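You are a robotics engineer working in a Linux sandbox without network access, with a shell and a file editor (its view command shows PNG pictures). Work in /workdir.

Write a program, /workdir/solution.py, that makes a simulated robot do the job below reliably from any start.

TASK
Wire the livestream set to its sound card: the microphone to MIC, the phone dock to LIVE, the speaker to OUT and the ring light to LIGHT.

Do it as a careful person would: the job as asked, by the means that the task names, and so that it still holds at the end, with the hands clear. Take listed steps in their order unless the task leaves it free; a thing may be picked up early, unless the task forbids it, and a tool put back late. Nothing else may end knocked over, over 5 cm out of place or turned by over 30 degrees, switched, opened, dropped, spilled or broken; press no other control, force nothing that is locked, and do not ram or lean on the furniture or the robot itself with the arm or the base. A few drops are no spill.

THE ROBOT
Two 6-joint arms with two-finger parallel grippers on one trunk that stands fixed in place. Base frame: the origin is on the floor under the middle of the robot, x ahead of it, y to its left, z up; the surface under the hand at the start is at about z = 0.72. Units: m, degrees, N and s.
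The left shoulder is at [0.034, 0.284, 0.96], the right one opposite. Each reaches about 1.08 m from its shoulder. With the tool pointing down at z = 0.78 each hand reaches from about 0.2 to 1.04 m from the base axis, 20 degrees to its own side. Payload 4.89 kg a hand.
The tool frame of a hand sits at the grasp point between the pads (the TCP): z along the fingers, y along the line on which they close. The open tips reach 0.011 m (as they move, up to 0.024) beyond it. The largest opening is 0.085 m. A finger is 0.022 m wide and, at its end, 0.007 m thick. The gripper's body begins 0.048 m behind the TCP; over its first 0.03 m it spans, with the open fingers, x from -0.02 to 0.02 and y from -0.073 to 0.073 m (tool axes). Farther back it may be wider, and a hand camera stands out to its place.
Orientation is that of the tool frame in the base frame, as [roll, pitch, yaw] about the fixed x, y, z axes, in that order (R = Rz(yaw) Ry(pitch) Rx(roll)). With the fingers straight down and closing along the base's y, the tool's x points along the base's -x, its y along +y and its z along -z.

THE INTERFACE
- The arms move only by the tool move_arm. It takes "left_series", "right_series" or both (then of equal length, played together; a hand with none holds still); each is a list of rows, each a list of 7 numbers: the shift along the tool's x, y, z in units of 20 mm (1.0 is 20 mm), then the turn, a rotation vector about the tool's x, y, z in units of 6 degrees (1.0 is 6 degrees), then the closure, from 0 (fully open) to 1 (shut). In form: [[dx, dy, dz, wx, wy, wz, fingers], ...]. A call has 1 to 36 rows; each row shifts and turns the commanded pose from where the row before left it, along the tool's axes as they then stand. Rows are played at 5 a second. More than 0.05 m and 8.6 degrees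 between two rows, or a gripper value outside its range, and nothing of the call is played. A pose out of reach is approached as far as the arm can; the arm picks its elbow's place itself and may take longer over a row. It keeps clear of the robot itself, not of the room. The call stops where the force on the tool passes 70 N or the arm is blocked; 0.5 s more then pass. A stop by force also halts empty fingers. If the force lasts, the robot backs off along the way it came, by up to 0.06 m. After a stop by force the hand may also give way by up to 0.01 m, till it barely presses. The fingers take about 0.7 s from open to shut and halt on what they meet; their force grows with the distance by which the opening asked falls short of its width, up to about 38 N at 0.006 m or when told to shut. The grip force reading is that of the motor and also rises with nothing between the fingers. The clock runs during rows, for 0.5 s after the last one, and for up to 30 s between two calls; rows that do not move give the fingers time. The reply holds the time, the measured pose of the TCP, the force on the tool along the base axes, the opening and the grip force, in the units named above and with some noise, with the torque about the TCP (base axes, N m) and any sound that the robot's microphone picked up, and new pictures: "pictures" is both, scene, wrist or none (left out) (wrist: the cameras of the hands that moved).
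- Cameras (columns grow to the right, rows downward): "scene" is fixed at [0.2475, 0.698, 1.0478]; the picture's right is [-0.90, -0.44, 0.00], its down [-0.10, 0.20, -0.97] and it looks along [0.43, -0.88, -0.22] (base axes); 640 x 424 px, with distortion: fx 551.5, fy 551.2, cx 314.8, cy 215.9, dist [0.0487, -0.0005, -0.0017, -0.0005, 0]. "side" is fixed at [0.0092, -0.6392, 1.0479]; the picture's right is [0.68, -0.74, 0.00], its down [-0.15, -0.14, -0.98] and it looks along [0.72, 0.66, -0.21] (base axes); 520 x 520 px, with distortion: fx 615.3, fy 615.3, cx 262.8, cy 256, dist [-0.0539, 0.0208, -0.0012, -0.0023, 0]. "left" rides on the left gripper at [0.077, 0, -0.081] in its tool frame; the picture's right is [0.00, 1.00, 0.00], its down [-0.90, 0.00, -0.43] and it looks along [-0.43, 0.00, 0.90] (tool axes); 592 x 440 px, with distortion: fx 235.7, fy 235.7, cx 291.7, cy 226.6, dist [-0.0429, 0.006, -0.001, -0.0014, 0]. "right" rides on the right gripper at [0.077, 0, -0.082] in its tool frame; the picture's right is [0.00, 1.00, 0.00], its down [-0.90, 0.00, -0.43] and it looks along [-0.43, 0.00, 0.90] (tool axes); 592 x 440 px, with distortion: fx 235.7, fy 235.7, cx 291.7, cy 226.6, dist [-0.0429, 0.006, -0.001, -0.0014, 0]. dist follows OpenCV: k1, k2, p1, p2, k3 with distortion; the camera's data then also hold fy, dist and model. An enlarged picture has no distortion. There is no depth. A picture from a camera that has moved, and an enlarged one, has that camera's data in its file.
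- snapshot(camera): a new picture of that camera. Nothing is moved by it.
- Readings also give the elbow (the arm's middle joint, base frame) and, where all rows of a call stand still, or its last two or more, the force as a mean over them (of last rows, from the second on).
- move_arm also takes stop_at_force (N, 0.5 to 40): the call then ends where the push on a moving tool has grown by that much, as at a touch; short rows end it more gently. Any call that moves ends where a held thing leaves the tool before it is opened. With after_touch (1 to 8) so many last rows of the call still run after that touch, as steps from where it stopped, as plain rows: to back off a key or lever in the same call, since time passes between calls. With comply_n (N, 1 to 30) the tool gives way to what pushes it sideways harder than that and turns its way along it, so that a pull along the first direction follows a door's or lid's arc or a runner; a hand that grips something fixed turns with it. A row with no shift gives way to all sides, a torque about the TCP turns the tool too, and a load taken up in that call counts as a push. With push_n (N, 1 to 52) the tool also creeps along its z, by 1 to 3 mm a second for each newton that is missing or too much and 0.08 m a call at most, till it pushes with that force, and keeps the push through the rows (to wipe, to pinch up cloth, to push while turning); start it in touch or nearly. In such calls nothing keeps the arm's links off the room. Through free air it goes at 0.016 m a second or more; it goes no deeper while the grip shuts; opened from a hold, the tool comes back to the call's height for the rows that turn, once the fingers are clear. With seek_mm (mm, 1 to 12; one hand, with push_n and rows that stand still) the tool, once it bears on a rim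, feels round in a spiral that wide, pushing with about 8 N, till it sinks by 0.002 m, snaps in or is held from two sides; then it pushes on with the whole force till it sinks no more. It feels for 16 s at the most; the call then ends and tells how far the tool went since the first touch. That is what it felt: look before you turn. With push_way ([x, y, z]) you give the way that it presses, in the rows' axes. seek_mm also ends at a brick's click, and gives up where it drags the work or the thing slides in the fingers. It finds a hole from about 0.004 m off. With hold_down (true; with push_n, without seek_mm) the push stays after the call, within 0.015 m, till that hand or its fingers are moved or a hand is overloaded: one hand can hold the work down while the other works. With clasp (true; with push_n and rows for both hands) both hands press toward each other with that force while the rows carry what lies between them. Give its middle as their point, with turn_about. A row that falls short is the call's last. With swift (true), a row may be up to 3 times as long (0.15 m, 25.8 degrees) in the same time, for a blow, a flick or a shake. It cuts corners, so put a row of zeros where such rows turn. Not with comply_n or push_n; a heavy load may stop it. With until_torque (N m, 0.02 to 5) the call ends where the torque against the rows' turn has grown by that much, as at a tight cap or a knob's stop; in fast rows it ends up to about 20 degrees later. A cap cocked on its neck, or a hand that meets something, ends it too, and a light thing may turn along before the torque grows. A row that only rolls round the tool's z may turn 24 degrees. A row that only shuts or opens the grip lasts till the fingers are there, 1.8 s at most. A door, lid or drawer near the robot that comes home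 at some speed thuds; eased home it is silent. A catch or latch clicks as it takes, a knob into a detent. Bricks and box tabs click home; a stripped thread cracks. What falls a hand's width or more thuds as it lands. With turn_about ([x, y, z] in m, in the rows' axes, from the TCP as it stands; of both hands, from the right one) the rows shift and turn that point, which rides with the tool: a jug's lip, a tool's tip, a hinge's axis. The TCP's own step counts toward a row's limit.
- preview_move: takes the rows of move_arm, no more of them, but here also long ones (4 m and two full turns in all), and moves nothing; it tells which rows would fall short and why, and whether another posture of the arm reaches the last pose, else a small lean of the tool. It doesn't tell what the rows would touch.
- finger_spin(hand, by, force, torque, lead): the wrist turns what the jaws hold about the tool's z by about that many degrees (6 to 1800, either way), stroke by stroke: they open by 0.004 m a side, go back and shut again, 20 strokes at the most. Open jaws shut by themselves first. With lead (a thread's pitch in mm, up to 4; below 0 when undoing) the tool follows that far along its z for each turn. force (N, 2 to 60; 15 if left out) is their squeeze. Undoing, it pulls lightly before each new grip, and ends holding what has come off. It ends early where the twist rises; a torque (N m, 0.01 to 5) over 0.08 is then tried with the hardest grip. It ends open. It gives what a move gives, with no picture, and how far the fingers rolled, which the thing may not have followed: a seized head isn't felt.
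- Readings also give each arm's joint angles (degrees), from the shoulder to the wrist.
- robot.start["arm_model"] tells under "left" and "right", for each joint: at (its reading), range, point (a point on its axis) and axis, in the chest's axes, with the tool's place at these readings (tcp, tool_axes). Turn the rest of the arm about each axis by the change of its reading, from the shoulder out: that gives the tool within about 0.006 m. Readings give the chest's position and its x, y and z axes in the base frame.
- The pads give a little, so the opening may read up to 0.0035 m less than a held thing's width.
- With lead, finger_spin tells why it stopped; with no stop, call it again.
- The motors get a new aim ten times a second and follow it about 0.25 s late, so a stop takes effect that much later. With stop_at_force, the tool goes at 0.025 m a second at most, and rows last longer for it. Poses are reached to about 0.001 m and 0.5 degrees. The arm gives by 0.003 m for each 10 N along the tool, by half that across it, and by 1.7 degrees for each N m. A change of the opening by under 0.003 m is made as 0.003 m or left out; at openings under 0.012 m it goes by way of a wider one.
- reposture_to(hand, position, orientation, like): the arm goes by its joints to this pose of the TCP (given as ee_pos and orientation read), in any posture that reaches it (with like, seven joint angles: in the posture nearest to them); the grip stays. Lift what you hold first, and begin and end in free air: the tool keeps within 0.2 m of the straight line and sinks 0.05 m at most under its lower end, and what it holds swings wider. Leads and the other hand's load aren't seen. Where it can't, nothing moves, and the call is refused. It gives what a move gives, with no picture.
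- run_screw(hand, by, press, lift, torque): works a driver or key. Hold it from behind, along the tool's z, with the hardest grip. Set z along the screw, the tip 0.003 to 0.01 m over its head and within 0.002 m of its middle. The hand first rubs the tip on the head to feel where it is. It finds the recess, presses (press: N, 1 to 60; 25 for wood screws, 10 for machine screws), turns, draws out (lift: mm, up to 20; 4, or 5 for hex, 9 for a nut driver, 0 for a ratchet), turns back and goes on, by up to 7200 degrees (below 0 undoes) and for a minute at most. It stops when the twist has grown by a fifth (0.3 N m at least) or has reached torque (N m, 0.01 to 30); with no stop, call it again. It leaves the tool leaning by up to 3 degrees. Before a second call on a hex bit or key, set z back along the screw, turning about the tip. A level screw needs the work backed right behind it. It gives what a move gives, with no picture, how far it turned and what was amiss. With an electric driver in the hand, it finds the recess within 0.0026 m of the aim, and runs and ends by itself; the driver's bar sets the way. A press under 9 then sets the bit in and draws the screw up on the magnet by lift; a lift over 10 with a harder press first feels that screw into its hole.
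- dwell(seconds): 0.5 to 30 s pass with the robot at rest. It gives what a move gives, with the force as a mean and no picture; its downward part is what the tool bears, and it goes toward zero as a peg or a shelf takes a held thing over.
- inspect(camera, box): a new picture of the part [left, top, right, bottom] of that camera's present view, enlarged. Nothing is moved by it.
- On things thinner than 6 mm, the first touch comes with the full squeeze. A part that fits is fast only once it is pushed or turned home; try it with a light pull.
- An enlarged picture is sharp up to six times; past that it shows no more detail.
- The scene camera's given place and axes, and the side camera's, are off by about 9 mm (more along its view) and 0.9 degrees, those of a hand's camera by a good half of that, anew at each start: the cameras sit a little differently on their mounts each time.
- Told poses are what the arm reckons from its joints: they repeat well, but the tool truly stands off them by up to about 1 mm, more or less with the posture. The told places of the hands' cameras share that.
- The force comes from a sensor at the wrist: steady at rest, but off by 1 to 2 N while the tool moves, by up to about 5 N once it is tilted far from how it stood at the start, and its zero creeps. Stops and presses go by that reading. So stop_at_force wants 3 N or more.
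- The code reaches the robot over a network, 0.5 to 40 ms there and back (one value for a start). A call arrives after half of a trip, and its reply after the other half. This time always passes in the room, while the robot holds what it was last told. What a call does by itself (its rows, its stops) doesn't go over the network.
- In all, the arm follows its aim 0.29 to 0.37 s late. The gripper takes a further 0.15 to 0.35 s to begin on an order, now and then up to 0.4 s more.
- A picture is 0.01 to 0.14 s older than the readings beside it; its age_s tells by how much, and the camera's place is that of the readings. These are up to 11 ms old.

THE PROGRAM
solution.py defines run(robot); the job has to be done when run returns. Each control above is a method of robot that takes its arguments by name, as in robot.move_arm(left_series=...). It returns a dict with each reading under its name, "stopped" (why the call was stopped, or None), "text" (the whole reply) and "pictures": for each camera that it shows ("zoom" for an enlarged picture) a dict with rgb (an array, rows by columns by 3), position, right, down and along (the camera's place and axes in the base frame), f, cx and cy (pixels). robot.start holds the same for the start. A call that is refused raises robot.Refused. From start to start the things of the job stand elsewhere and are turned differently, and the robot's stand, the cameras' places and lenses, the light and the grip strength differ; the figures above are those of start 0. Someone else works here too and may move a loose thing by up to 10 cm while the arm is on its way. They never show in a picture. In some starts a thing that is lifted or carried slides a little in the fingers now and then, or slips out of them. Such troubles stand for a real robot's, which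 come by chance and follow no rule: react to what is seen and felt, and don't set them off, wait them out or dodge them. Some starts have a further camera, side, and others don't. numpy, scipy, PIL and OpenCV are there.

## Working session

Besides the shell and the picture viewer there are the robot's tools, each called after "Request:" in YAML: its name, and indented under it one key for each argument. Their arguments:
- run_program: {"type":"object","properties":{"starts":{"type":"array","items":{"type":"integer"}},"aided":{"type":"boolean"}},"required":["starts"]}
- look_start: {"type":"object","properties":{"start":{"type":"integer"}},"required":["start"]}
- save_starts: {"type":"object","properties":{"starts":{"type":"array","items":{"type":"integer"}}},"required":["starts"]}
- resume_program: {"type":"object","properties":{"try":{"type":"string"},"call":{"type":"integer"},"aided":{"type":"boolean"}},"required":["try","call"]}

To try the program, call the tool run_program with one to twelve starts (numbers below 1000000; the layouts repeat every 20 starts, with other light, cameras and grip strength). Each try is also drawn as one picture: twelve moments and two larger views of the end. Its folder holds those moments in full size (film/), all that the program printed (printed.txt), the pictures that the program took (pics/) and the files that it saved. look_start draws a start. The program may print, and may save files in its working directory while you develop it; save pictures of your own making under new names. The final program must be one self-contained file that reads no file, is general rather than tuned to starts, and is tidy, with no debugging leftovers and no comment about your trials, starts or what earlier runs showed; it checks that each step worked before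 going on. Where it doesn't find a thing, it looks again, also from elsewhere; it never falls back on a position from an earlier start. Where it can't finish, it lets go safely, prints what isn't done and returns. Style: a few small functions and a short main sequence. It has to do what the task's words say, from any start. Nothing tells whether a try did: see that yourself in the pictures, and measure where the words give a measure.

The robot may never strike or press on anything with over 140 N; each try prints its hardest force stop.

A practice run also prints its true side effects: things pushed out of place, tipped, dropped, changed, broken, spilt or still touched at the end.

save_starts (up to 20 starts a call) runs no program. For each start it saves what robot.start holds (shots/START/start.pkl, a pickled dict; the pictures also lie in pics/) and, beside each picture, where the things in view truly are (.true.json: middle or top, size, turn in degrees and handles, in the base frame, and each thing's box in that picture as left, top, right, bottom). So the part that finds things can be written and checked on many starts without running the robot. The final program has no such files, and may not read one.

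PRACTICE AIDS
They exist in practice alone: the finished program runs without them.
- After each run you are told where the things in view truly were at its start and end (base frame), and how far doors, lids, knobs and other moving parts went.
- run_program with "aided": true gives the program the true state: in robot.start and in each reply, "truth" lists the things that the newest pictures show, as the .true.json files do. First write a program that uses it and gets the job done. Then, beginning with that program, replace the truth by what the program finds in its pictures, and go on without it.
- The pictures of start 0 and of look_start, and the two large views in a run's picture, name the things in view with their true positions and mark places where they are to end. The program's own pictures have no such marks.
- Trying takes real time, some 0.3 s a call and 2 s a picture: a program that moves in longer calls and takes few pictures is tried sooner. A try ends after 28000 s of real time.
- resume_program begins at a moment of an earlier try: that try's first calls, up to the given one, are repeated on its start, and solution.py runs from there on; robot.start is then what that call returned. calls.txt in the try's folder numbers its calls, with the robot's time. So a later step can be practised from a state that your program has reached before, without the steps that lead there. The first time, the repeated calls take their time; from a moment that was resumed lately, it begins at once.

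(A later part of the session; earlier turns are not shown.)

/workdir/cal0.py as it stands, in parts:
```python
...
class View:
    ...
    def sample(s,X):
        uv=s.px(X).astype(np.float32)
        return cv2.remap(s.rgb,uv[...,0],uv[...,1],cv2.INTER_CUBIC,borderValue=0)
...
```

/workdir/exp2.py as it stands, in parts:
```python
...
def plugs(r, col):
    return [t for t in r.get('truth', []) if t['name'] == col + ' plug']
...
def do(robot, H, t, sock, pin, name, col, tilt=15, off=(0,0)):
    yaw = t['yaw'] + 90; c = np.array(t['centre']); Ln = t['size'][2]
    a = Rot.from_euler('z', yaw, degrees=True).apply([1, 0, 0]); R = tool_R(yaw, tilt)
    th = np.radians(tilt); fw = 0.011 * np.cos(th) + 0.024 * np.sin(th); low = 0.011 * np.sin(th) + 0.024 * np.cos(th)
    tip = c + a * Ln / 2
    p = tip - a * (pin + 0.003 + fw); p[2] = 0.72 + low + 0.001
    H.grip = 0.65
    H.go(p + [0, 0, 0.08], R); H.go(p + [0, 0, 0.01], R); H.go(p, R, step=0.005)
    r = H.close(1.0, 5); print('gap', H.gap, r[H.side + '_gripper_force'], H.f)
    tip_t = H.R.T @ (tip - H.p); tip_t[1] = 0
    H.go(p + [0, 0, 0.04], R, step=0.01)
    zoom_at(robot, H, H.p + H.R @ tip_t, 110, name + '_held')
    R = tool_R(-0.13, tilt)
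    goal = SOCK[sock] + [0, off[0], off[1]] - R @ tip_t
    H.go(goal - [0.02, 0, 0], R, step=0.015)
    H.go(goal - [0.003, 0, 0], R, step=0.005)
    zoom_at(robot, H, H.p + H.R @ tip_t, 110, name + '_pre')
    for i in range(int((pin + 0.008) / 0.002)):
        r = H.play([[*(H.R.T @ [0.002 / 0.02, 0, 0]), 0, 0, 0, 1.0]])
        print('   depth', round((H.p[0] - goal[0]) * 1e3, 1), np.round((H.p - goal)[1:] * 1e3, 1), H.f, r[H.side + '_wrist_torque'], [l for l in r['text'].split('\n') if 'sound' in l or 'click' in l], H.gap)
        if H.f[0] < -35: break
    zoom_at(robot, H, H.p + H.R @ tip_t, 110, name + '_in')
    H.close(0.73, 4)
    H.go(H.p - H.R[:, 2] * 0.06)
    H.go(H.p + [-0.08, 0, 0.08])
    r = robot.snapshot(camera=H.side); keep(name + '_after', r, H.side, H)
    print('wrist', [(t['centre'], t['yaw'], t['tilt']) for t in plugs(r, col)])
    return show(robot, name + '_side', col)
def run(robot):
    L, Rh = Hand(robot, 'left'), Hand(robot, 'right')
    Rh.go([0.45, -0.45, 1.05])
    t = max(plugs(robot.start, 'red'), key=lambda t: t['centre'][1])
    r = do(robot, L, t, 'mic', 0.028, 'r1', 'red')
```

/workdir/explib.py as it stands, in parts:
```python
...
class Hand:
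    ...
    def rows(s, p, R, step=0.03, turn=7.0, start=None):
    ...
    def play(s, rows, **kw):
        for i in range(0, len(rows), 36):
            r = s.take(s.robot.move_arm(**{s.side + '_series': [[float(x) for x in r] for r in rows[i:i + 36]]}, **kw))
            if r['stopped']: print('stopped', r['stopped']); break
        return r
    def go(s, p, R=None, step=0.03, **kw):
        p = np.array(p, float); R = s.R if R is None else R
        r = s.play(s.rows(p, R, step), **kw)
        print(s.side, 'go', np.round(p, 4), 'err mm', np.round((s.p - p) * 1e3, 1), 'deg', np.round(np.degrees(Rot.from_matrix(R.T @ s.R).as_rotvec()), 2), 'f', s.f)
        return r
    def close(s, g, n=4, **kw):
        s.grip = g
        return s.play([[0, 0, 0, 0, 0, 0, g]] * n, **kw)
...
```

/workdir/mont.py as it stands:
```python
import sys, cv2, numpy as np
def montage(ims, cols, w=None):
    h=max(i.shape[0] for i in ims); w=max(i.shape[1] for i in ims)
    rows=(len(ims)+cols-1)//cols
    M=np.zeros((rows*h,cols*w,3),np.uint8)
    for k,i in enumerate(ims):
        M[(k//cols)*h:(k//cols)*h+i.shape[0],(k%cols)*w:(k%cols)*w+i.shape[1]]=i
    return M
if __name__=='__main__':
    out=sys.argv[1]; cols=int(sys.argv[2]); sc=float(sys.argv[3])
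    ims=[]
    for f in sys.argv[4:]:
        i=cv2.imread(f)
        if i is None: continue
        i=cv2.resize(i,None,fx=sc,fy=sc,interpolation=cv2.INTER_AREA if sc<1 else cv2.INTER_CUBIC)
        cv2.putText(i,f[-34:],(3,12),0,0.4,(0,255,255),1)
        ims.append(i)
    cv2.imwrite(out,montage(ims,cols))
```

Request:
run_program:
  starts: [0]
  aided: true

```text
start 0: the program ran to its end; ended at 35 s after 35 calls; force stops 0; side effects: none; picture: runs/006_start0/film.png
truly, at the start (base frame, m): red lead middle [0.495, 0.179, 0.723]; red plug middle [0.592, 0.228, 0.727], turned -88.0 degrees; red plug middle [0.595, 0.137, 0.727], turned -88.0 degrees; white lead middle [0.562, 0.047, 0.723]; white plug middle [0.643, 0.103, 0.725], turned -83.0 degrees; white plug middle [0.654, 0.011, 0.725], turned -83.0 degrees; yellow lead middle [0.588, -0.061, 0.723]; yellow plug middle [0.69, -0.071, 0.726], turned -122.0 degrees; yellow plug middle [0.641, -0.148, 0.726], turned -122.0 degrees; black lead middle [0.601, -0.312, 0.723]; black plug middle [0.676, -0.246, 0.725], turned -76.0 degrees; black plug middle [0.698, -0.335, 0.726], turned -76.0 degrees; shadow drum middle [0.62, -0.455, 0.759], turned -90.0 degrees; electric candle middle [0.575, -0.54, 0.762], turned -90.0 degrees
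truly, at the end (base frame, m): red lead middle [0.604, 0.237, 0.735]; red plug middle [0.741, 0.24, 0.756], turned -90.0 degrees; red plug middle [0.611, 0.131, 0.727], turned -140.0 degrees; white lead middle [0.562, 0.047, 0.723]; white plug middle [0.643, 0.103, 0.725], turned -83.0 degrees; white plug middle [0.654, 0.011, 0.725], turned -83.0 degrees; yellow lead middle [0.588, -0.061, 0.723]; yellow plug middle [0.69, -0.071, 0.726], turned -122.0 degrees; yellow plug middle [0.641, -0.148, 0.726], turned -122.0 degrees; black lead middle [0.601, -0.312, 0.723]; black plug middle [0.676, -0.246, 0.725], turned -76.0 degrees; black plug middle [0.698, -0.335, 0.726], turned -76.0 degrees; shadow drum middle [0.62, -0.455, 0.759], turned -90.0 degrees; electric candle middle [0.575, -0.54, 0.762], turned -90.0 degrees; phin leaflet middle [0.934, -0.01, 0.853], turned 90.0 degrees; six-sided top frame middle [0.605, -0.675, 0.727], turned -90.0 degrees
right go [ 0.45 -0.45  1.05] err mm [-0.3  0.3 -0.4] deg [-0.1 -0.  -0. ] f [0.  0.4 0.1]
left go [0.5732 0.2273 0.827 ] err mm [0.4 0.1 0.2] deg [0.05 0.1  0.19] f [-1.3 -0.5  0.2]
left go [0.5732 0.2273 0.757 ] err mm [-0.2 -0.5 -0.6] deg [-0.28 -0.1  -0.29] f [-1.1 -0.5  0. ]
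left go [0.5732 0.2273 0.747 ] err mm [-0.6  0.3  0.2] deg [ 0.33 -0.4   0.1 ] f [-0.6 -0.4  0.2]
gap 0.0149 37.5 [-0.5 -0.7  0.2]
left go [0.5732 0.2273 0.787 ] err mm [ 0.6  0.1 -0.2] deg [-0.15 -0.2   0.19] f [-1.  -0.1 -1.2]
left go [0.6738 0.2387 0.7762] err mm [-0.1 -0.4 -0. ] deg [ 0.07  0.1  -0.13] f [-0.7 -0.5 -0.9]
left go [0.6908 0.2387 0.7762] err mm [-0.2  0.4 -0. ] deg [ 0.07  0.2  -0.13] f [-0.8 -0.7 -0.3]
   depth -1.5 [-0.2  0.1] [-1.1 -0.7 -0.4] [0.09, -0.15, 0.0] [] 0.0149
   depth 0.7 [-0.2  0.1] [-0.9 -0.5 -0.4] [0.07, -0.13, -0.01] [] 0.0149
   depth 2.5 [ 0.6 -0. ] [-1.6 -1.4 -0.8] [0.11, -0.12, -0.02] [] 0.0149
   depth 4.7 [ 0.5 -0.4] [-1.  -1.6 -0.4] [0.14, -0.07, -0.02] [] 0.0149
   depth 6.8 [ 0.5 -0.6] [-1.1 -0.7 -0.5] [0.11, -0.15, 0.0] [] 0.0149
   depth 8.3 [ 0.  -0.6] [-0.7 -0.4 -0.2] [0.09, -0.1, 0.0] [] 0.0149
   depth 9.9 [ 0.3 -0.1] [-2.7  0.3 -1.6] [0.06, -0.02, 0.01] [] 0.0149
   depth 11.4 [ 0.1 -0. ] [-4.8 -0.5  0.1] [0.11, 0.0, 0.02] [] 0.0149
   depth 13.2 [ 0.2 -0.3] [-5.  -0.7 -0.2] [0.03, -0.04, -0.02] [] 0.0149
   depth 14.9 [ 0.1 -0. ] [-5.  -0.1  0.6] [0.07, -0.03, 0.01] [] 0.0149
   depth 17.1 [ 0.3 -0. ] [-5.6 -0.3  0. ] [0.08, 0.01, 0.0] [] 0.0149
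   depth 18.0 [ 0.3 -0.3] [-8.2  0.  -0.6] [0.09, 0.04, 0.02] [] 0.0149
   depth 19.1 [0.  0.1] [-12.7   0.3   0.4] [0.14, 0.06, 0.05] [] 0.0149
   depth 20.4 [ 0.2 -0.1] [-13.5   0.6   0.5] [0.13, 0.11, 0.05] [] 0.0149
   depth 22.2 [ 0.4 -0.2] [-14.2  -0.5   0.9] [0.12, 0.06, 0.03] [] 0.0149
   depth 24.2 [ 0.2 -0. ] [-14.    1.    1.1] [0.13, 0.06, 0.07] [] 0.0149
   depth 25.7 [ 0.2 -0. ] [-14.4  -0.2   1.4] [0.12, 0.04, 0.04] [] 0.0149
   depth 28.4 [ 0.  -0.1] [-14.8   1.3   1.4] [0.13, -0.01, 0.07] [] 0.0149
left go [0.7075 0.2385 0.8342] err mm [ 3.2 -0.1 -0.2] deg [-0.3 -0.4 -0. ] f [-0.4 -0.5 -0.4]
left go [0.6307 0.2384 0.914 ] err mm [-0.6  0.7 -0.8] deg [ 0.47 -0.3  -0.1 ] f [-0.5  0.1 -0.5]
wrist [([0.741, 0.24, 0.756], -90.0, 89), ([0.611, 0.131, 0.727], -140.0, 90)]
r1_side [([0.741, 0.24, 0.756], -90.0, 89), ([0.611, 0.131, 0.727], -140.0, 90)]
```

```bash
cd /workdir/runs/006_start0; python3 ../../mont.py ../../v/a.png 3 1 r1_held.png r1_pre.png r1_in.png r1_after.png r1_side.png
```

```text
(no output)
```

View /workdir/v/a.png

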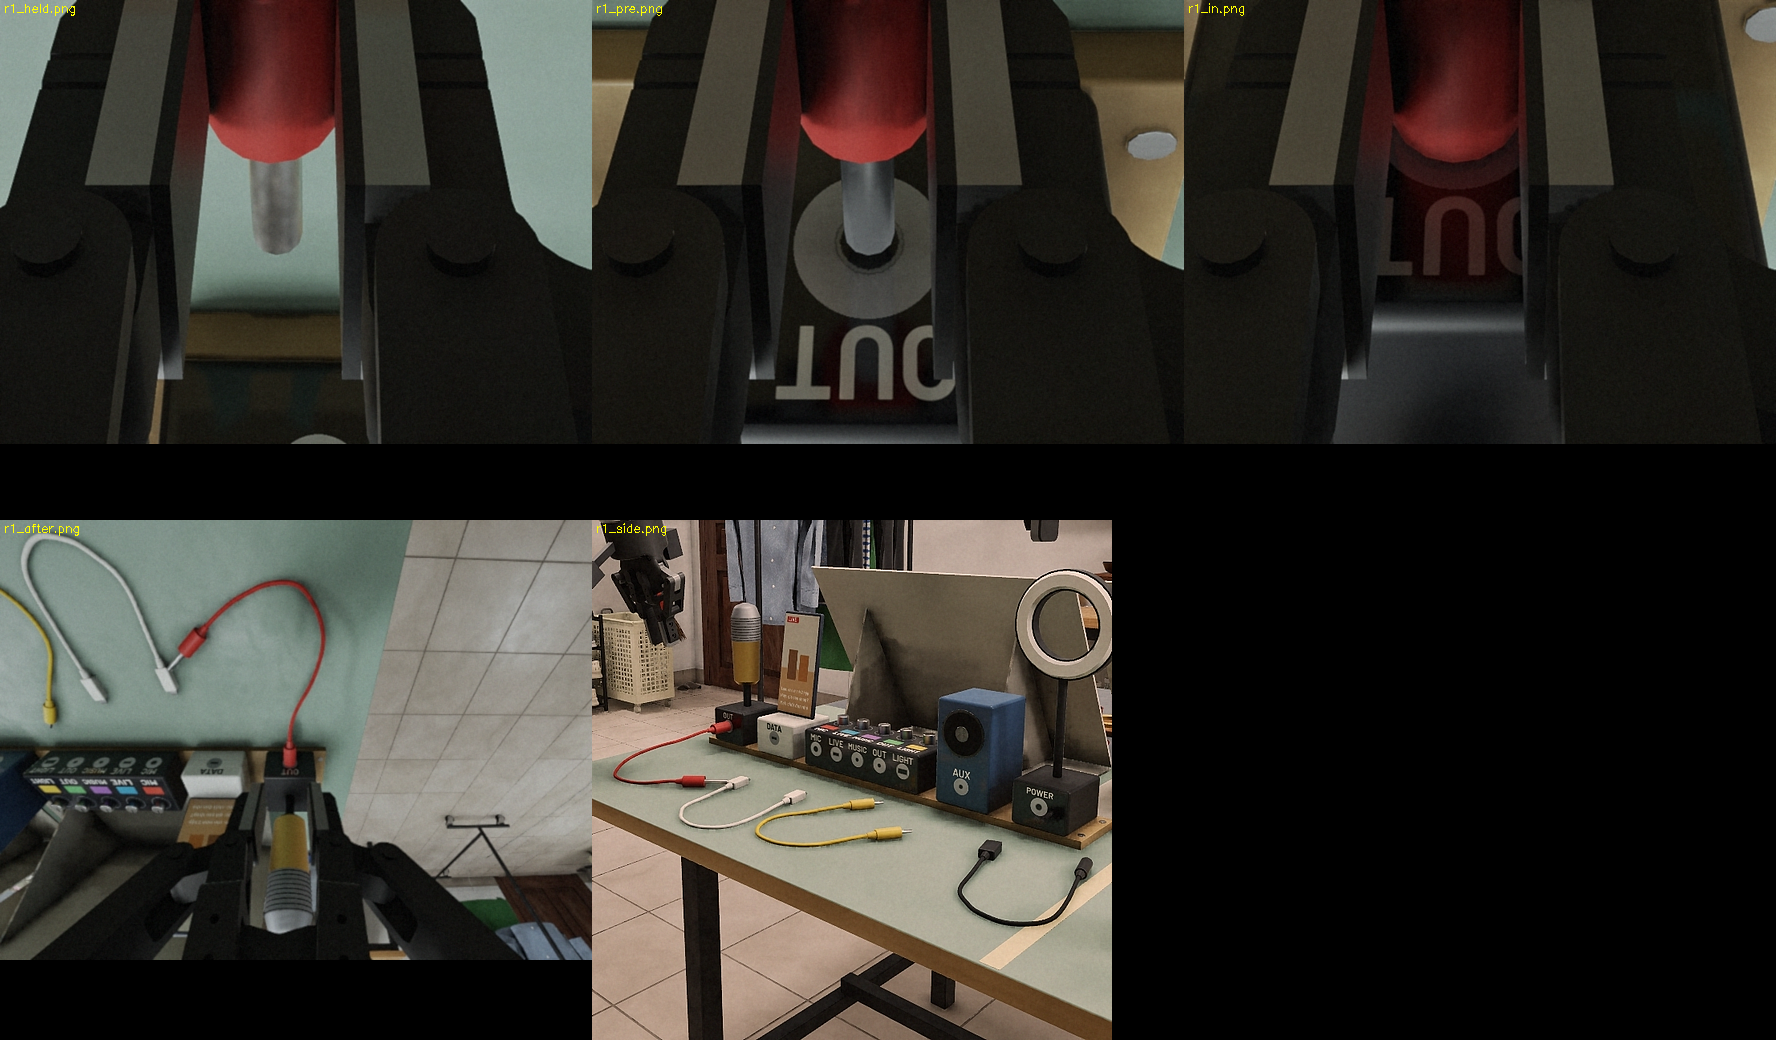

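```bash
cd /workdir; python3 - <<'EOF'
s=open('exp2.py').read()
s=s[:s.index('def run')]
s=s.replace("int((pin + 0.008) / 0.002)","int((pin + 0.018) / 0.002)")
s=s.replace("""print('   depth', round((H.p[0] - goal[0]) * 1e3, 1), np.round((H.p - goal)[1:] * 1e3, 1), H.f, r[H.side + '_wrist_torque'], [l for l in r['text'].split('\\n') if 'sound' in l or 'click' in l], H.gap)""","""print(f'{(H.p[0] - goal[0]) * 1e3:.1f}:{-H.f[0]:.0f}', *[l for l in r['text'].split('\\n') if 'sound' in l or 'click' in l or 'hear' in l], end=' ')""")
s=s.replace("    H.close(0.73, 4)","    print(H.f); H.play([[*(H.R.T @ [H.f[0] * 0.00015 / 0.02, 0, 0]), 0, 0, 0, 1.0]]); print('relaxed', H.p[0]-goal[0], H.f); H.close(1-(H.gap+0.007)/0.085, 4)")
s+='''
def run(robot):
    L, Rh = Hand(robot, 'left'), Hand(robot, 'right')
    Rh.go([0.4, -0.55, 1.05])
    r = robot.start
    for col, a, b, pin in [('red','mic','MIC',.028),('white','dock','LIVE',.008),('yellow','OUT','AUX',.014),('black','LIGHT','POWER',.012)]:
        t = max(plugs(r, col), key=lambda t: t['centre'][1])
        r = do(robot, L, t, a, pin, a, col)
        t = min(plugs(r, col), key=lambda t: t['centre'][2])
        r = do(robot, L, t, b, pin, b, col)
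'''
open('exp2.py','w').write(s)
EOF
sed -i "s/^        print(s.side, 'go'/        if 0: print(s.side, 'go'/" explib.py
cat explib.py exp2.py > solution.py
```

```text
(no output)
```

Request:
run_program:
  starts: [0]
  aided: true

```text
start 0: the program ran to its end; ended at 264 s after 266 calls; force stops 9, the hardest at 110 N; side effects: none; picture: runs/007_start0/film.png
truly, at the start (base frame, m): red lead middle [0.495, 0.179, 0.723]; red plug middle [0.592, 0.228, 0.727], turned -88.0 degrees; red plug middle [0.595, 0.137, 0.727], turned -88.0 degrees; white lead middle [0.562, 0.047, 0.723]; white plug middle [0.643, 0.103, 0.725], turned -83.0 degrees; white plug middle [0.654, 0.011, 0.725], turned -83.0 degrees; yellow lead middle [0.588, -0.061, 0.723]; yellow plug middle [0.69, -0.071, 0.726], turned -122.0 degrees; yellow plug middle [0.641, -0.148, 0.726], turned -122.0 degrees; black lead middle [0.601, -0.312, 0.723]; black plug middle [0.676, -0.246, 0.725], turned -76.0 degrees; black plug middle [0.698, -0.335, 0.726], turned -76.0 degrees; shadow drum middle [0.62, -0.455, 0.759], turned -90.0 degrees; electric candle middle [0.575, -0.54, 0.762], turned -90.0 degrees
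truly, at the end (base frame, m): red lead middle [0.689, 0.137, 0.768]; red plug middle [0.743, 0.24, 0.756], turned -91.0 degrees; red plug middle [0.743, 0.062, 0.756], turned -90.0 degrees; white lead middle [0.605, 0.088, 0.723]; white plug middle [0.708, 0.106, 0.725], turned -106.0 degrees; white plug middle [0.664, 0.009, 0.725], turned -112.0 degrees; yellow lead middle [0.639, -0.195, 0.746]; yellow plug middle [0.735, -0.165, 0.756], turned -90.0 degrees; yellow plug middle [0.724, -0.232, 0.728], turned -85.0 degrees; black lead middle [0.656, -0.172, 0.744]; black plug middle [0.732, -0.082, 0.756], turned -90.0 degrees; black plug middle [0.733, -0.262, 0.756], turned -90.0 degrees; shadow drum middle [0.62, -0.455, 0.759], turned -90.0 degrees; electric candle middle [0.575, -0.54, 0.762], turned -90.0 degrees; green lantern roof middle [0.755, -0.555, 0.741], turned -90.0 degrees; sweets tray leaflet middle [0.934, -0.45, 0.853], turned 90.0 degrees
ssed its limit at 75 N (the readings are from after the stop); the commanded pose is now the measured one
gap 0.0036 38.0 [ 3.4 54.5  0.1]
stopped stopped in row 3 (left hand): the force on the tool passed its limit at 83 N (the readings are from after the stop); the commanded pose is now the measured one
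stopped stopped in row 4 (left hand): the force on the tool passed its limit at 85 N (the readings are from after the stop); the commanded pose is now the measured one
stopped stopped in row 7 (left hand): the force on the tool passed its limit at 78 N (the readings are from after the stop); the commanded pose is now the measured one
10.2:-2 12.1:-2 13.9:-1 15.7:-1 17.3:-0 19.6:1 21.2:1 23.3:2 24.9:3 26.8:3 28.6:4 30.5:4 32.7:5 33.5:6 35.1:8 36.6:10 [-9.9 33.1 -0.3]
relaxed 0.03571242383931661 [-8.1 32.5 -0.2]
stopped stopped in row 4 (left hand): the force on the tool passed its limit at 110 N (the readings are from after the stop); the commanded pose is now the measured one
wrist [([0.69, -0.071, 0.726], -122.0, 90), ([0.641, -0.148, 0.726], -122.0, 90)]
OUT_side [([0.69, -0.071, 0.726], -122.0, 90), ([0.641, -0.148, 0.726], -122.0, 90)]
stopped stopped in row 4 (left hand): the force on the tool passed its limit at 100 N (the readings are from after the stop); the commanded pose is now the measured one
gap 0.012 38.2 [-0.6 -0.8  0.3]
-0.3:1 1.9:1 3.0:2 4.2:4 6.9:4 7.7:4 9.0:8 10.2:10 12.2:10 14.0:10 heard: snap 14.4:13 14.7:19 14.9:23 15.9:26 16.3:30 16.4:36 [-35.6  10.    4.4]
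relaxed 0.01634508634648746 [-22.6   6.4   2.1]
wrist [([0.735, -0.165, 0.756], -90.0, 90), ([0.708, -0.218, 0.726], -77.0, 90)]
AUX_side [([0.735, -0.165, 0.756], -90.0, 90), ([0.708, -0.218, 0.726], -77.0, 90)]
gap 0.0168 37.7 [-1.6  1.7  5. ]
-0.3:1 0.9:0 2.2:7 3.4:6 4.0:11 5.3:12 6.7:15 9.8:11 heard: snap 10.4:14 10.7:21 10.8:24 10.9:30 12.1:34 14.1:34 15.4:35 [-34.8   7.8   5.3]
relaxed 0.015205475833643511 [-21.2   5.5   3.5]
wrist [([0.732, -0.082, 0.756], -90.0, 90), ([0.671, -0.267, 0.726], -132.0, 90)]
LIGHT_side [([0.732, -0.082, 0.756], -90.0, 90), ([0.671, -0.267, 0.726], -132.0, 90)]
gap 0.0115 38.2 [-0.5 -0.5  0.9]
-0.5:0 0.8:1 1.9:5 2.4:8 4.4:9 5.2:12 6.1:15 9.1:11 heard: snap 10.1:16 10.2:20 10.5:26 10.5:28 12.1:30 15.1:28 16.1:30 [-29.8  10.1   4.2]
relaxed 0.01610789812016611 [-18.    5.    2.7]
wrist [([0.732, -0.082, 0.756], -90.0, 90), ([0.733, -0.262, 0.756], -90.0, 90)]
POWER_side [([0.732, -0.082, 0.756], -90.0, 90), ([0.733, -0.262, 0.756], -90.0, 90)]
```

```bash
cd /workdir/runs/007_start0; head -32 printed.txt | cut -c1-330; python3 ../../mont.py ../../v/a.png 4 0.8 MIC_after.png dock_pre.png dock_after.png dock_side.png LIVE_after.png LIVE_side.png AUX_pre.png LIGHT_pre.png LIGHT_after.png POWER_pre.png POWER_after.png POWER_side.png
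```

```text
gap 0.0149 37.9 [-0.2 -0.1 -0.1]
-0.7:1 0.5:1 2.6:2 4.7:2 6.5:1 8.7:2 10.1:4 11.4:6 13.0:4 15.2:5 17.0:6 18.1:9 19.3:12 20.2:14 21.9:14 23.8:14 26.3:14 28.1:14 29.9:14 heard: snap 30.0:19 30.2:25 31.2:29 32.5:29 [-28.9   3.3   6. ]
relaxed 0.032473258234389735 [-18.4   3.4   3. ]
wrist [([0.743, 0.24, 0.756], -90.0, 90), ([0.609, 0.13, 0.727], -138.0, 90)]
mic_side [([0.743, 0.24, 0.756], -90.0, 90), ([0.609, 0.13, 0.727], -138.0, 90)]
gap 0.0149 37.8 [-0.9 -1.2  0.7]
-1.8:0 0.4:1 2.8:1 4.1:1 6.5:1 8.4:1 9.4:3 11.4:6 13.5:5 15.0:5 16.7:6 17.4:9 18.5:13 19.2:16 22.4:13 24.1:14 26.2:14 28.1:14 heard: snap 29.6:17 29.7:21 29.8:27 30.1:32 30.3:35 [-34.8   2.8   5.6]
relaxed 0.030337650786717574 [-21.6   0.9   3.1]
wrist [([0.743, 0.24, 0.756], -90.0, 90), ([0.743, 0.062, 0.756], -90.0, 90)]
MIC_side [([0.743, 0.24, 0.756], -90.0, 90), ([0.743, 0.062, 0.756], -90.0, 90)]
gap 0.0139 38.1 [-0.9  1.7  4.3]
-3.8:8 -2.4:8 -0.3:9 0.2:13 0.4:19 0.5:23 0.6:29 0.8:35 [-35.2 -14.3   3.2]
relaxed 0.0005012733861079477 [-21.  -14.7  -0.6]
wrist [([0.718, 0.124, 0.725], -107.0, 90), ([0.66, 0.015, 0.725], -122.0, 90)]
dock_side [([0.718, 0.124, 0.725], -107.0, 90), ([0.66, 0.015, 0.725], -122.0, 90)]
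gap 0.0139 38.2 [ -1.2 -10.3   6.2]
-1.6:2 0.2:3 2.0:4 3.1:4 4.8:4 6.6:6 7.8:9 8.9:12 9.9:14 10.6:17 10.7:25 10.8:29 11.0:35 [-35.4  56.6   4.9]
relaxed 0.010642055393551786 [-19.5  54.7   2.2]
stopped stopped in row 4 (left hand): the force on the tool passed its limit at 99 N (the readings are from after the stop); the commanded pose is now the measured one
wrist [([0.708, 0.106, 0.725], -106.0, 90), ([0.664, 0.009, 0.725], -112.0, 90)]
LIVE_side [([0.708, 0.106, 0.725], -106.0, 90), ([0.664, 0.009, 0.725], -112.0, 90)]
stopped stopped in row 4 (left hand): the force on the tool passed its limit at 96 N (the readings are from after the stop); the commanded pose is now the measured one
stopped stopped in row 4 (left hand): the force on the tool passed its limit at 92 N (the readings are from after the stop); the commanded pose is now the measured one
stopped stopped in row 8 (left hand): the force on the tool passed its limit at 75 N (the readings are from after the stop); the commanded pose is now the measured one
gap 0.0036 38.0 [ 3.4 54.5  0.1]
stopped stopped in row 3 (left hand): the force on the tool passed its limit at 83 N (the readings are from after the stop); the commanded pose is now the measured one
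stopped stopped in row 4 (left hand): the force on the tool passed its limit at 85 N (the readings are from after the stop); the commanded pose is now the measured one
stopped stopped in row 7 (left hand): the force on the tool passed its limit at 78 N (the readings are from after the stop); the commanded pose is now the measured one
10.2:-2 12.1:-2 13.9:-1 15.7:-1 17.3:-0 19.6:1 21.2:1 23.3:2 24.9:3 26.8:3 28.6:4 30.5:4 32.7:5 33.5:6 35.1:8 36.6:10 [-9.9 33.1 -0.3]
relaxed 0.03571242383931661 [-8.1 32.5 -0.2]
stopped stopped in row 4 (left hand): the force on the tool passed its limit at 110 N (the readings are from after the stop); the commanded pose is now the measured one
wrist [([0.69, -0.071, 0.726], -122.0, 90), ([0.641, -0.148, 0.726], -122.0, 90)]
```

View /workdir/v/a.png

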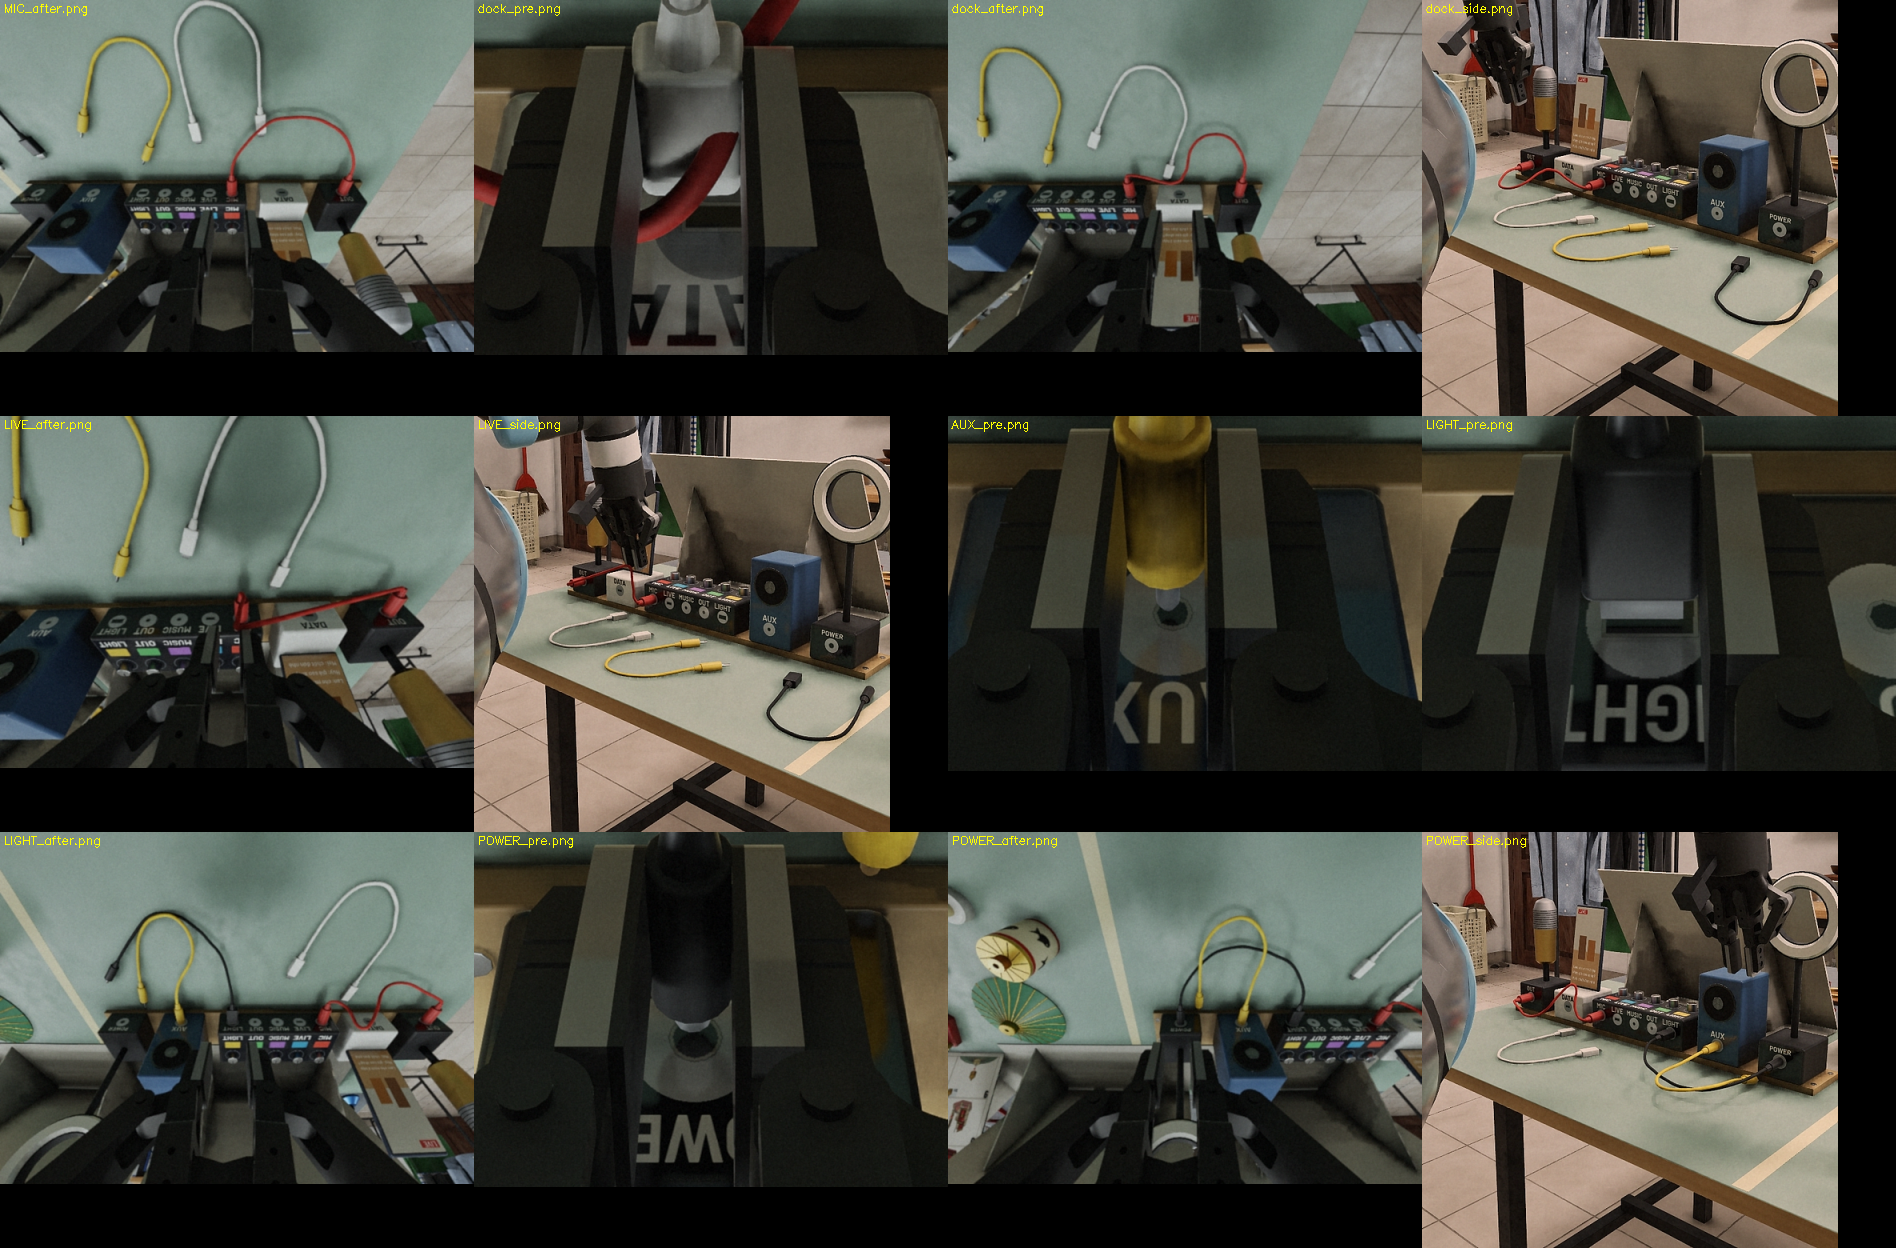

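```bash
cd /workdir; cat > t1.py <<'EOF'
from cal0 import *
fix=np.r_[4.41e-3,-2.95e-3,-4.81e-3,np.radians([0.09,-0.268,0.14])]
L={n:p for n,p,_ in pickle.load(open('runs/005_start0/log.pkl','rb'))}
O=np.array([0.74155,-0.01144,0.72])
def plan(v,z,x0,x1,y0,y1,res):
    d=np.arange(x0,x1,res); y=np.arange(y0,y1,res)
    X=O+np.stack(np.broadcast_arrays(-d[:,None],-y[None,:],z),-1)
    return np.clip(v.sample(X),0,255).astype(np.uint8)[...,::-1].copy()
ims=[]
for z in [0.052,0.056,0.060]:
    a=[plan(View(L[n],fix),z,-0.08,0.01,-0.11,0.11,0.00033) for n in ['c05','c08']]
    ims.append(np.hstack(a))
cv2.imwrite('v/a.png',np.vstack(ims))
EOF
python3 t1.py
```

```text
(no output)
```

View /workdir/v/a.png

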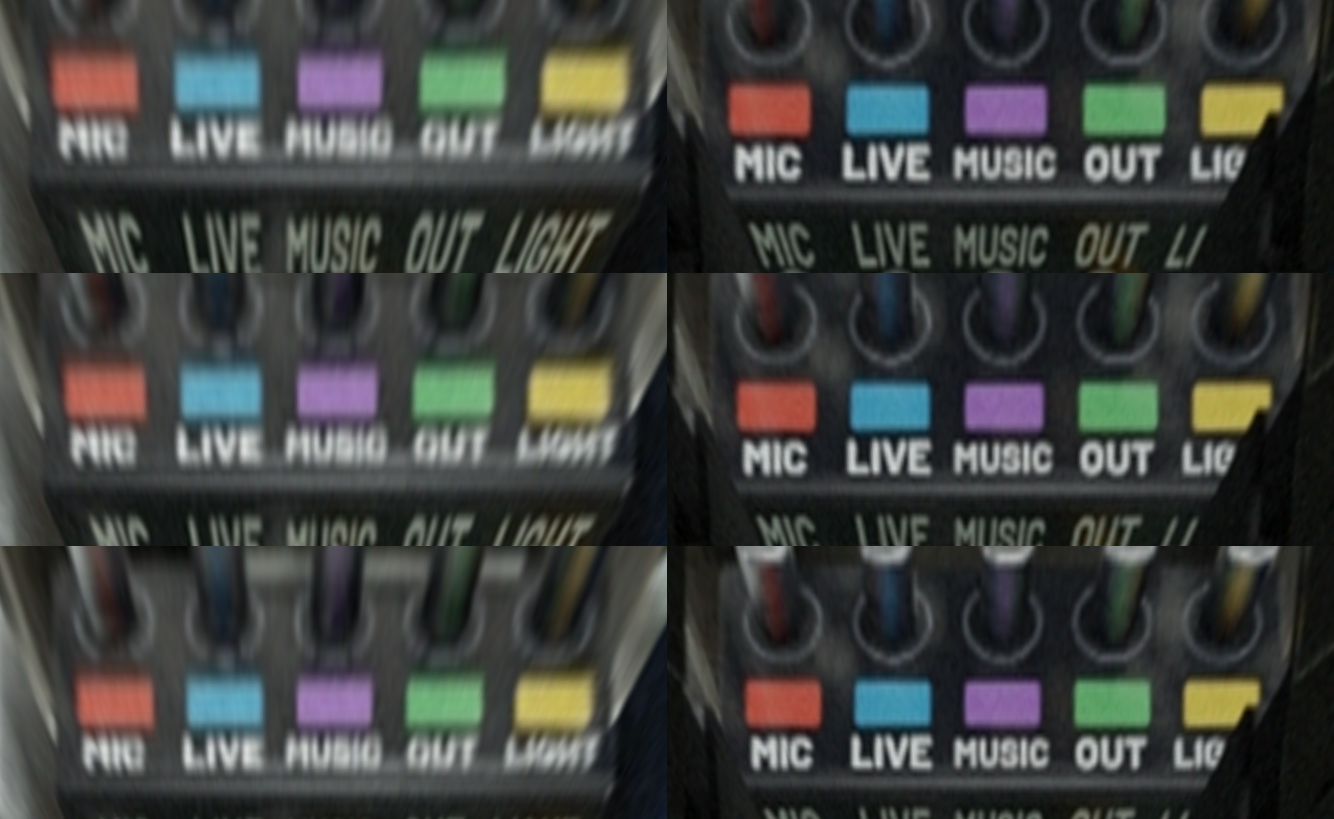

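```bash
cd /workdir; cat > base.py <<'EOF'
import cv2
import numpy as np
from scipy.optimize import least_squares
from scipy.spatial.transform import Rotation

TABLE_Z = 0.72
SOCKET_Z = 0.036
SOCKET_Y = {"microphone": 0.250, "dock": 0.152, "MIC": 0.072, "LIVE": 0.036, "MUSIC": 0.0,
            "OUT": -0.036, "LIGHT": -0.072, "speaker": -0.155, "ring light": -0.252}
DISC_RADIUS = 0.010
PAD_MIDDLE = np.array([0.0275, 0.0, 0.061])
PAD_COLOURS = [(215, 195, 90), (110, 190, 115), (165, 120, 195), (70, 165, 200), (205, 85, 70)]
X, Y, Z = np.eye(3)


class Trouble(Exception):
    pass


def turn(axes, degrees):
    return Rotation.from_euler(axes, degrees, degrees=True).as_matrix()


def tool(heading=0.0, lean=0.0):
    return turn("yz", [-lean, heading]) @ np.diag([-1.0, 1.0, -1.0])


def socket(name):
    return np.array([0.0, SOCKET_Y[name], SOCKET_Z])


def grid(xs, ys, z):
    return np.stack(np.meshgrid(xs, ys, z, indexing="ij"), -1).squeeze()


class View:
    def __init__(self, picture, rig=np.zeros(4), mount=np.zeros(6)):
        self.picture = picture
        told = np.column_stack([picture["right"], picture["down"], picture["along"]])
        frame = turn("z", rig[3])
        self.position = (picture["position"] + told @ mount[:3] - rig[:3]) @ frame
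        self.axes = frame.T @ told @ turn("xyz", mount[3:])

    def pixels(self, points):
        p = self.picture
        local = (points - self.position) @ self.axes
        x, y = np.moveaxis(local[..., :2] / np.maximum(local[..., 2:], 1e-3), -1, 0)
        k1, k2, p1, p2, _ = p.get("dist", np.zeros(5))
        r2 = x * x + y * y
        gain = 1 + k1 * r2 + k2 * r2 * r2
        u = p["f"] * (x * gain + 2 * p1 * x * y + p2 * (r2 + 2 * x * x)) + p["cx"]
        v = p["f"] * (y * gain + 2 * p2 * x * y + p1 * (r2 + 2 * y * y)) + p["cy"]
        return np.stack([u, v], -1)

    def sample(self, points, image=None):
        image = self.picture["rgb"] if image is None else image
        return cv2.remap(image, self.pixels(points).astype(np.float32), None, cv2.INTER_LINEAR)


def best_match(image, template, mask=None):
    scores = cv2.matchTemplate(image, template, cv2.TM_CCOEFF_NORMED, mask=mask)
    scores[~(np.abs(scores) <= 1)] = 0
    corner = np.unravel_index(scores.argmax(), scores.shape)
    return scores[corner], tuple(np.add(corner, np.array(template.shape[:2]) // 2))


def find_card(picture):
    view, step = View(picture), 0.003
    template = np.full((11, 61, 3), 45, np.uint8)
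    for i, colour in enumerate(PAD_COLOURS):
        template[3:8, 2 + 12 * i:11 + 12 * i] = colour
    span = np.arange(-0.55, 0.55, step)
    middle = np.array([view.position[0] + 0.2, view.position[1], TABLE_Z])
    found = []
    for heading in range(-180, 180, 3):
        points = middle + grid(span, span, PAD_MIDDLE[2]) @ turn("z", heading).T
        score, at = best_match(view.sample(points), template)
        found.append((score, [*(points[at] - turn("z", heading) @ PAD_MIDDLE), heading]))
    return max(found)


def find_disc(view, name, reach):
    step = 0.00025
    span = np.arange(-48, 49) * step
    radius = np.hypot(*np.meshgrid(span, span))
    template = ((radius < DISC_RADIUS) != (name == "dock")).astype(np.float32)
    rim = (np.abs(radius - DISC_RADIUS) < 0.002).astype(np.float32)
    span = np.arange(-0.012 - reach, 0.012 + reach, step)
    points = socket(name) + grid(0.0, span, span)
    score, at = best_match(view.sample(points).mean(-1, dtype=np.float32), template, rim)
    return score, view.pixels(points[at])


def fit_rig(pictures, rig, mount, reach):
    seen = []
    for i, picture in enumerate(pictures):
        view = View(picture, rig, mount)
        for name in SOCKET_Y:
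            sight = socket(name) - view.position
            if sight[0] > 0.5 * np.linalg.norm(sight):
                score, pixel = find_disc(view, name, reach)
                if score > 0.72:
                    seen.append((i, name, pixel))

    def misfit(x):
        views = [View(picture, x[:4], x[4:]) for picture in pictures]
        errors = [views[i].pixels(socket(name)) - pixel for i, name, pixel in seen]
        return np.r_[np.ravel(errors), x[4:7] / 0.01, x[7:]]

    fit = least_squares(misfit, np.r_[rig, mount], loss="cauchy", f_scale=0.7, x_scale="jac")
    return fit.x[:4], fit.x[4:], int((np.hypot(*fit.fun[:-6].reshape(-1, 2).T) < 1.2).sum())


class Arm:
    def __init__(self, robot, side):
        self.robot, self.side = robot, side
        self.rig, self.mount, self.closure = np.zeros(4), np.zeros(6), 0.0
        self.reply = robot.start

    def reading(self, name):
        return np.array(self.reply[f"{self.side}_{name}"])

    @property
    def position(self):
        return (self.reading("ee_pos") - self.rig[:3]) @ turn("z", self.rig[3])

    @property
    def axes(self):
        return turn("z", -self.rig[3]) @ turn("xyz", self.reading("orientation"))

    @property
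    def force(self):
        return self.reading("force") @ turn("z", self.rig[3])

    def play(self, rows, **options):
        for i in range(0, len(rows), 36):
            series = [[*map(float, row), self.closure] for row in rows[i:i + 36]]
            self.reply = self.robot.move_arm(**{f"{self.side}_series": series}, **options)
            if self.reply["stopped"]:
                return False
        return True

    def go(self, position, axes=None, step=0.03, **options):
        shift, start = position - self.position, self.axes
        spin = Rotation.from_matrix(np.eye(3) if axes is None else start.T @ axes).as_rotvec(degrees=True)
        count = int(max(np.linalg.norm(shift) / step, np.linalg.norm(spin) / 7)) + 1
        frames = [start @ Rotation.from_rotvec(spin * i / count, degrees=True).as_matrix() for i in range(count)]
        return self.play([np.r_[shift @ frame / 0.02, spin / 6] / count for frame in frames], **options)

    def grip(self, opening):
        self.closure = 1 - opening / 0.085
        self.play(np.zeros((4, 6)))
        return float(self.reading("finger_gap"))

    def look(self):
        self.play(np.zeros((1, 6)), pictures="wrist")
        return View(self.reply["pictures"][self.side], self.rig, self.mount)


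CALIBRATION_VIEWS = [(0.17, -35, 30), (0.10, 0, 5), (0.03, 40, 30), (0.0, 0, 45),
                     (-0.05, -40, 30), (-0.12, 0, 5), (-0.18, 35, 30)]


def calibrate(arm):
    pictures = []
    for y, heading, lean in CALIBRATION_VIEWS:
        arm.go(np.array([0, y, 0.085 + lean / 1000]) + turn("z", heading) @ [-0.09, 0, 0], tool(heading, lean))
        pictures.append(arm.look().picture)
    for reach in (0.016, 0.008, 0.003):
        arm.rig, arm.mount, count = fit_rig(pictures, arm.rig, arm.mount, reach)
        print(count, arm.rig, arm.mount)
EOF
cat > t2.py <<'EOF'
from base import *
import pickle,time
for s in range(20):
    d=pickle.load(open(f'shots/{s}/start.pkl','rb'))
    t=time.time()
    print(s,[(c,round(float(r[0]),2),np.round(r[1],3).tolist()) for c in ('left','right') for r in [find_card(d['pictures'][c])]],round(time.time()-t,1))
EOF
python3 t2.py
```

```text
0 [('left', 0.49, [0.746, -0.012, 0.72, 0.0]), ('right', 0.65, [0.759, 0.003, 0.72, 0.0])] 7.6
1 [('left', 0.7, [0.688, 0.023, 0.72, 0.0]), ('right', 0.7, [0.698, 0.046, 0.72, 0.0])] 7.6
2 [('left', 0.67, [0.738, -0.013, 0.72, 0.0]), ('right', 0.7, [0.744, -0.015, 0.72, 0.0])] 7.8
3 [('left', 0.72, [0.609, 0.045, 0.72, 90.0]), ('right', 0.67, [0.611, 0.041, 0.72, 90.0])] 7.5
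4 [('left', 0.75, [0.704, -0.069, 0.72, 0.0]), ('right', 0.68, [0.68, -0.069, 0.72, 0.0])] 7.1
5 [('left', 0.7, [0.741, -0.007, 0.72, 0.0]), ('right', 0.5, [0.76, 0.05, 0.72, -54.0])] 7.5
6 [('left', 0.5, [0.786, 0.019, 0.72, -123.0]), ('right', 0.74, [0.737, -0.006, 0.72, 0.0])] 7.6
7 [('left', 0.59, [0.737, 0.04, 0.72, 0.0]), ('right', 0.63, [0.665, -0.324, 0.72, 90.0])] 8.3
8 [('left', 0.54, [1.079, 0.487, 0.72, 96.0]), ('right', 0.61, [0.702, -0.382, 0.72, 90.0])] 9.1
9 [('left', 0.74, [0.61, 0.041, 0.72, 90.0]), ('right', 0.56, [0.642, -0.659, 0.72, -90.0])] 10.1
10 [('left', 0.47, [0.727, 0.039, 0.72, 9.0]), ('right', 0.61, [0.644, -0.315, 0.72, 90.0])] 9.1
11 [('left', 0.55, [0.747, -0.004, 0.72, 0.0]), ('right', 0.6, [0.672, -0.309, 0.72, -90.0])] 9.0
12 [('left', 0.59, [1.076, 0.096, 0.72, 0.0]), ('right', 0.72, [0.742, -0.008, 0.72, 0.0])] 8.8
13 [('left', 0.48, [0.806, 0.514, 0.72, -54.0]), ('right', 0.61, [0.653, -0.317, 0.72, 90.0])] 9.1
14 [('left', 0.57, [0.734, -0.006, 0.72, 0.0]), ('right', 0.76, [0.747, -0.007, 0.72, 0.0])] 9.4
15 [('left', 0.71, [0.748, -0.011, 0.72, 0.0]), ('right', 0.64, [0.744, -0.019, 0.72, 0.0])] 9.4
16 [('left', 0.46, [0.894, 0.047, 0.72, 72.0]), ('right', 0.64, [0.692, -0.362, 0.72, 90.0])] 10.6
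17 [('left', 0.65, [0.736, -0.072, 0.72, 0.0]), ('right', 0.73, [0.747, -0.061, 0.72, 0.0])] 10.4
18 [('left', 0.71, [0.608, 0.042, 0.72, 90.0]), ('right', 0.58, [0.683, -0.601, 0.72, -90.0])] 9.3
19 [('left', 0.71, [0.614, 0.032, 0.72, 90.0]), ('right', 0.71, [0.603, 0.042, 0.72, 90.0])] 10.0
```

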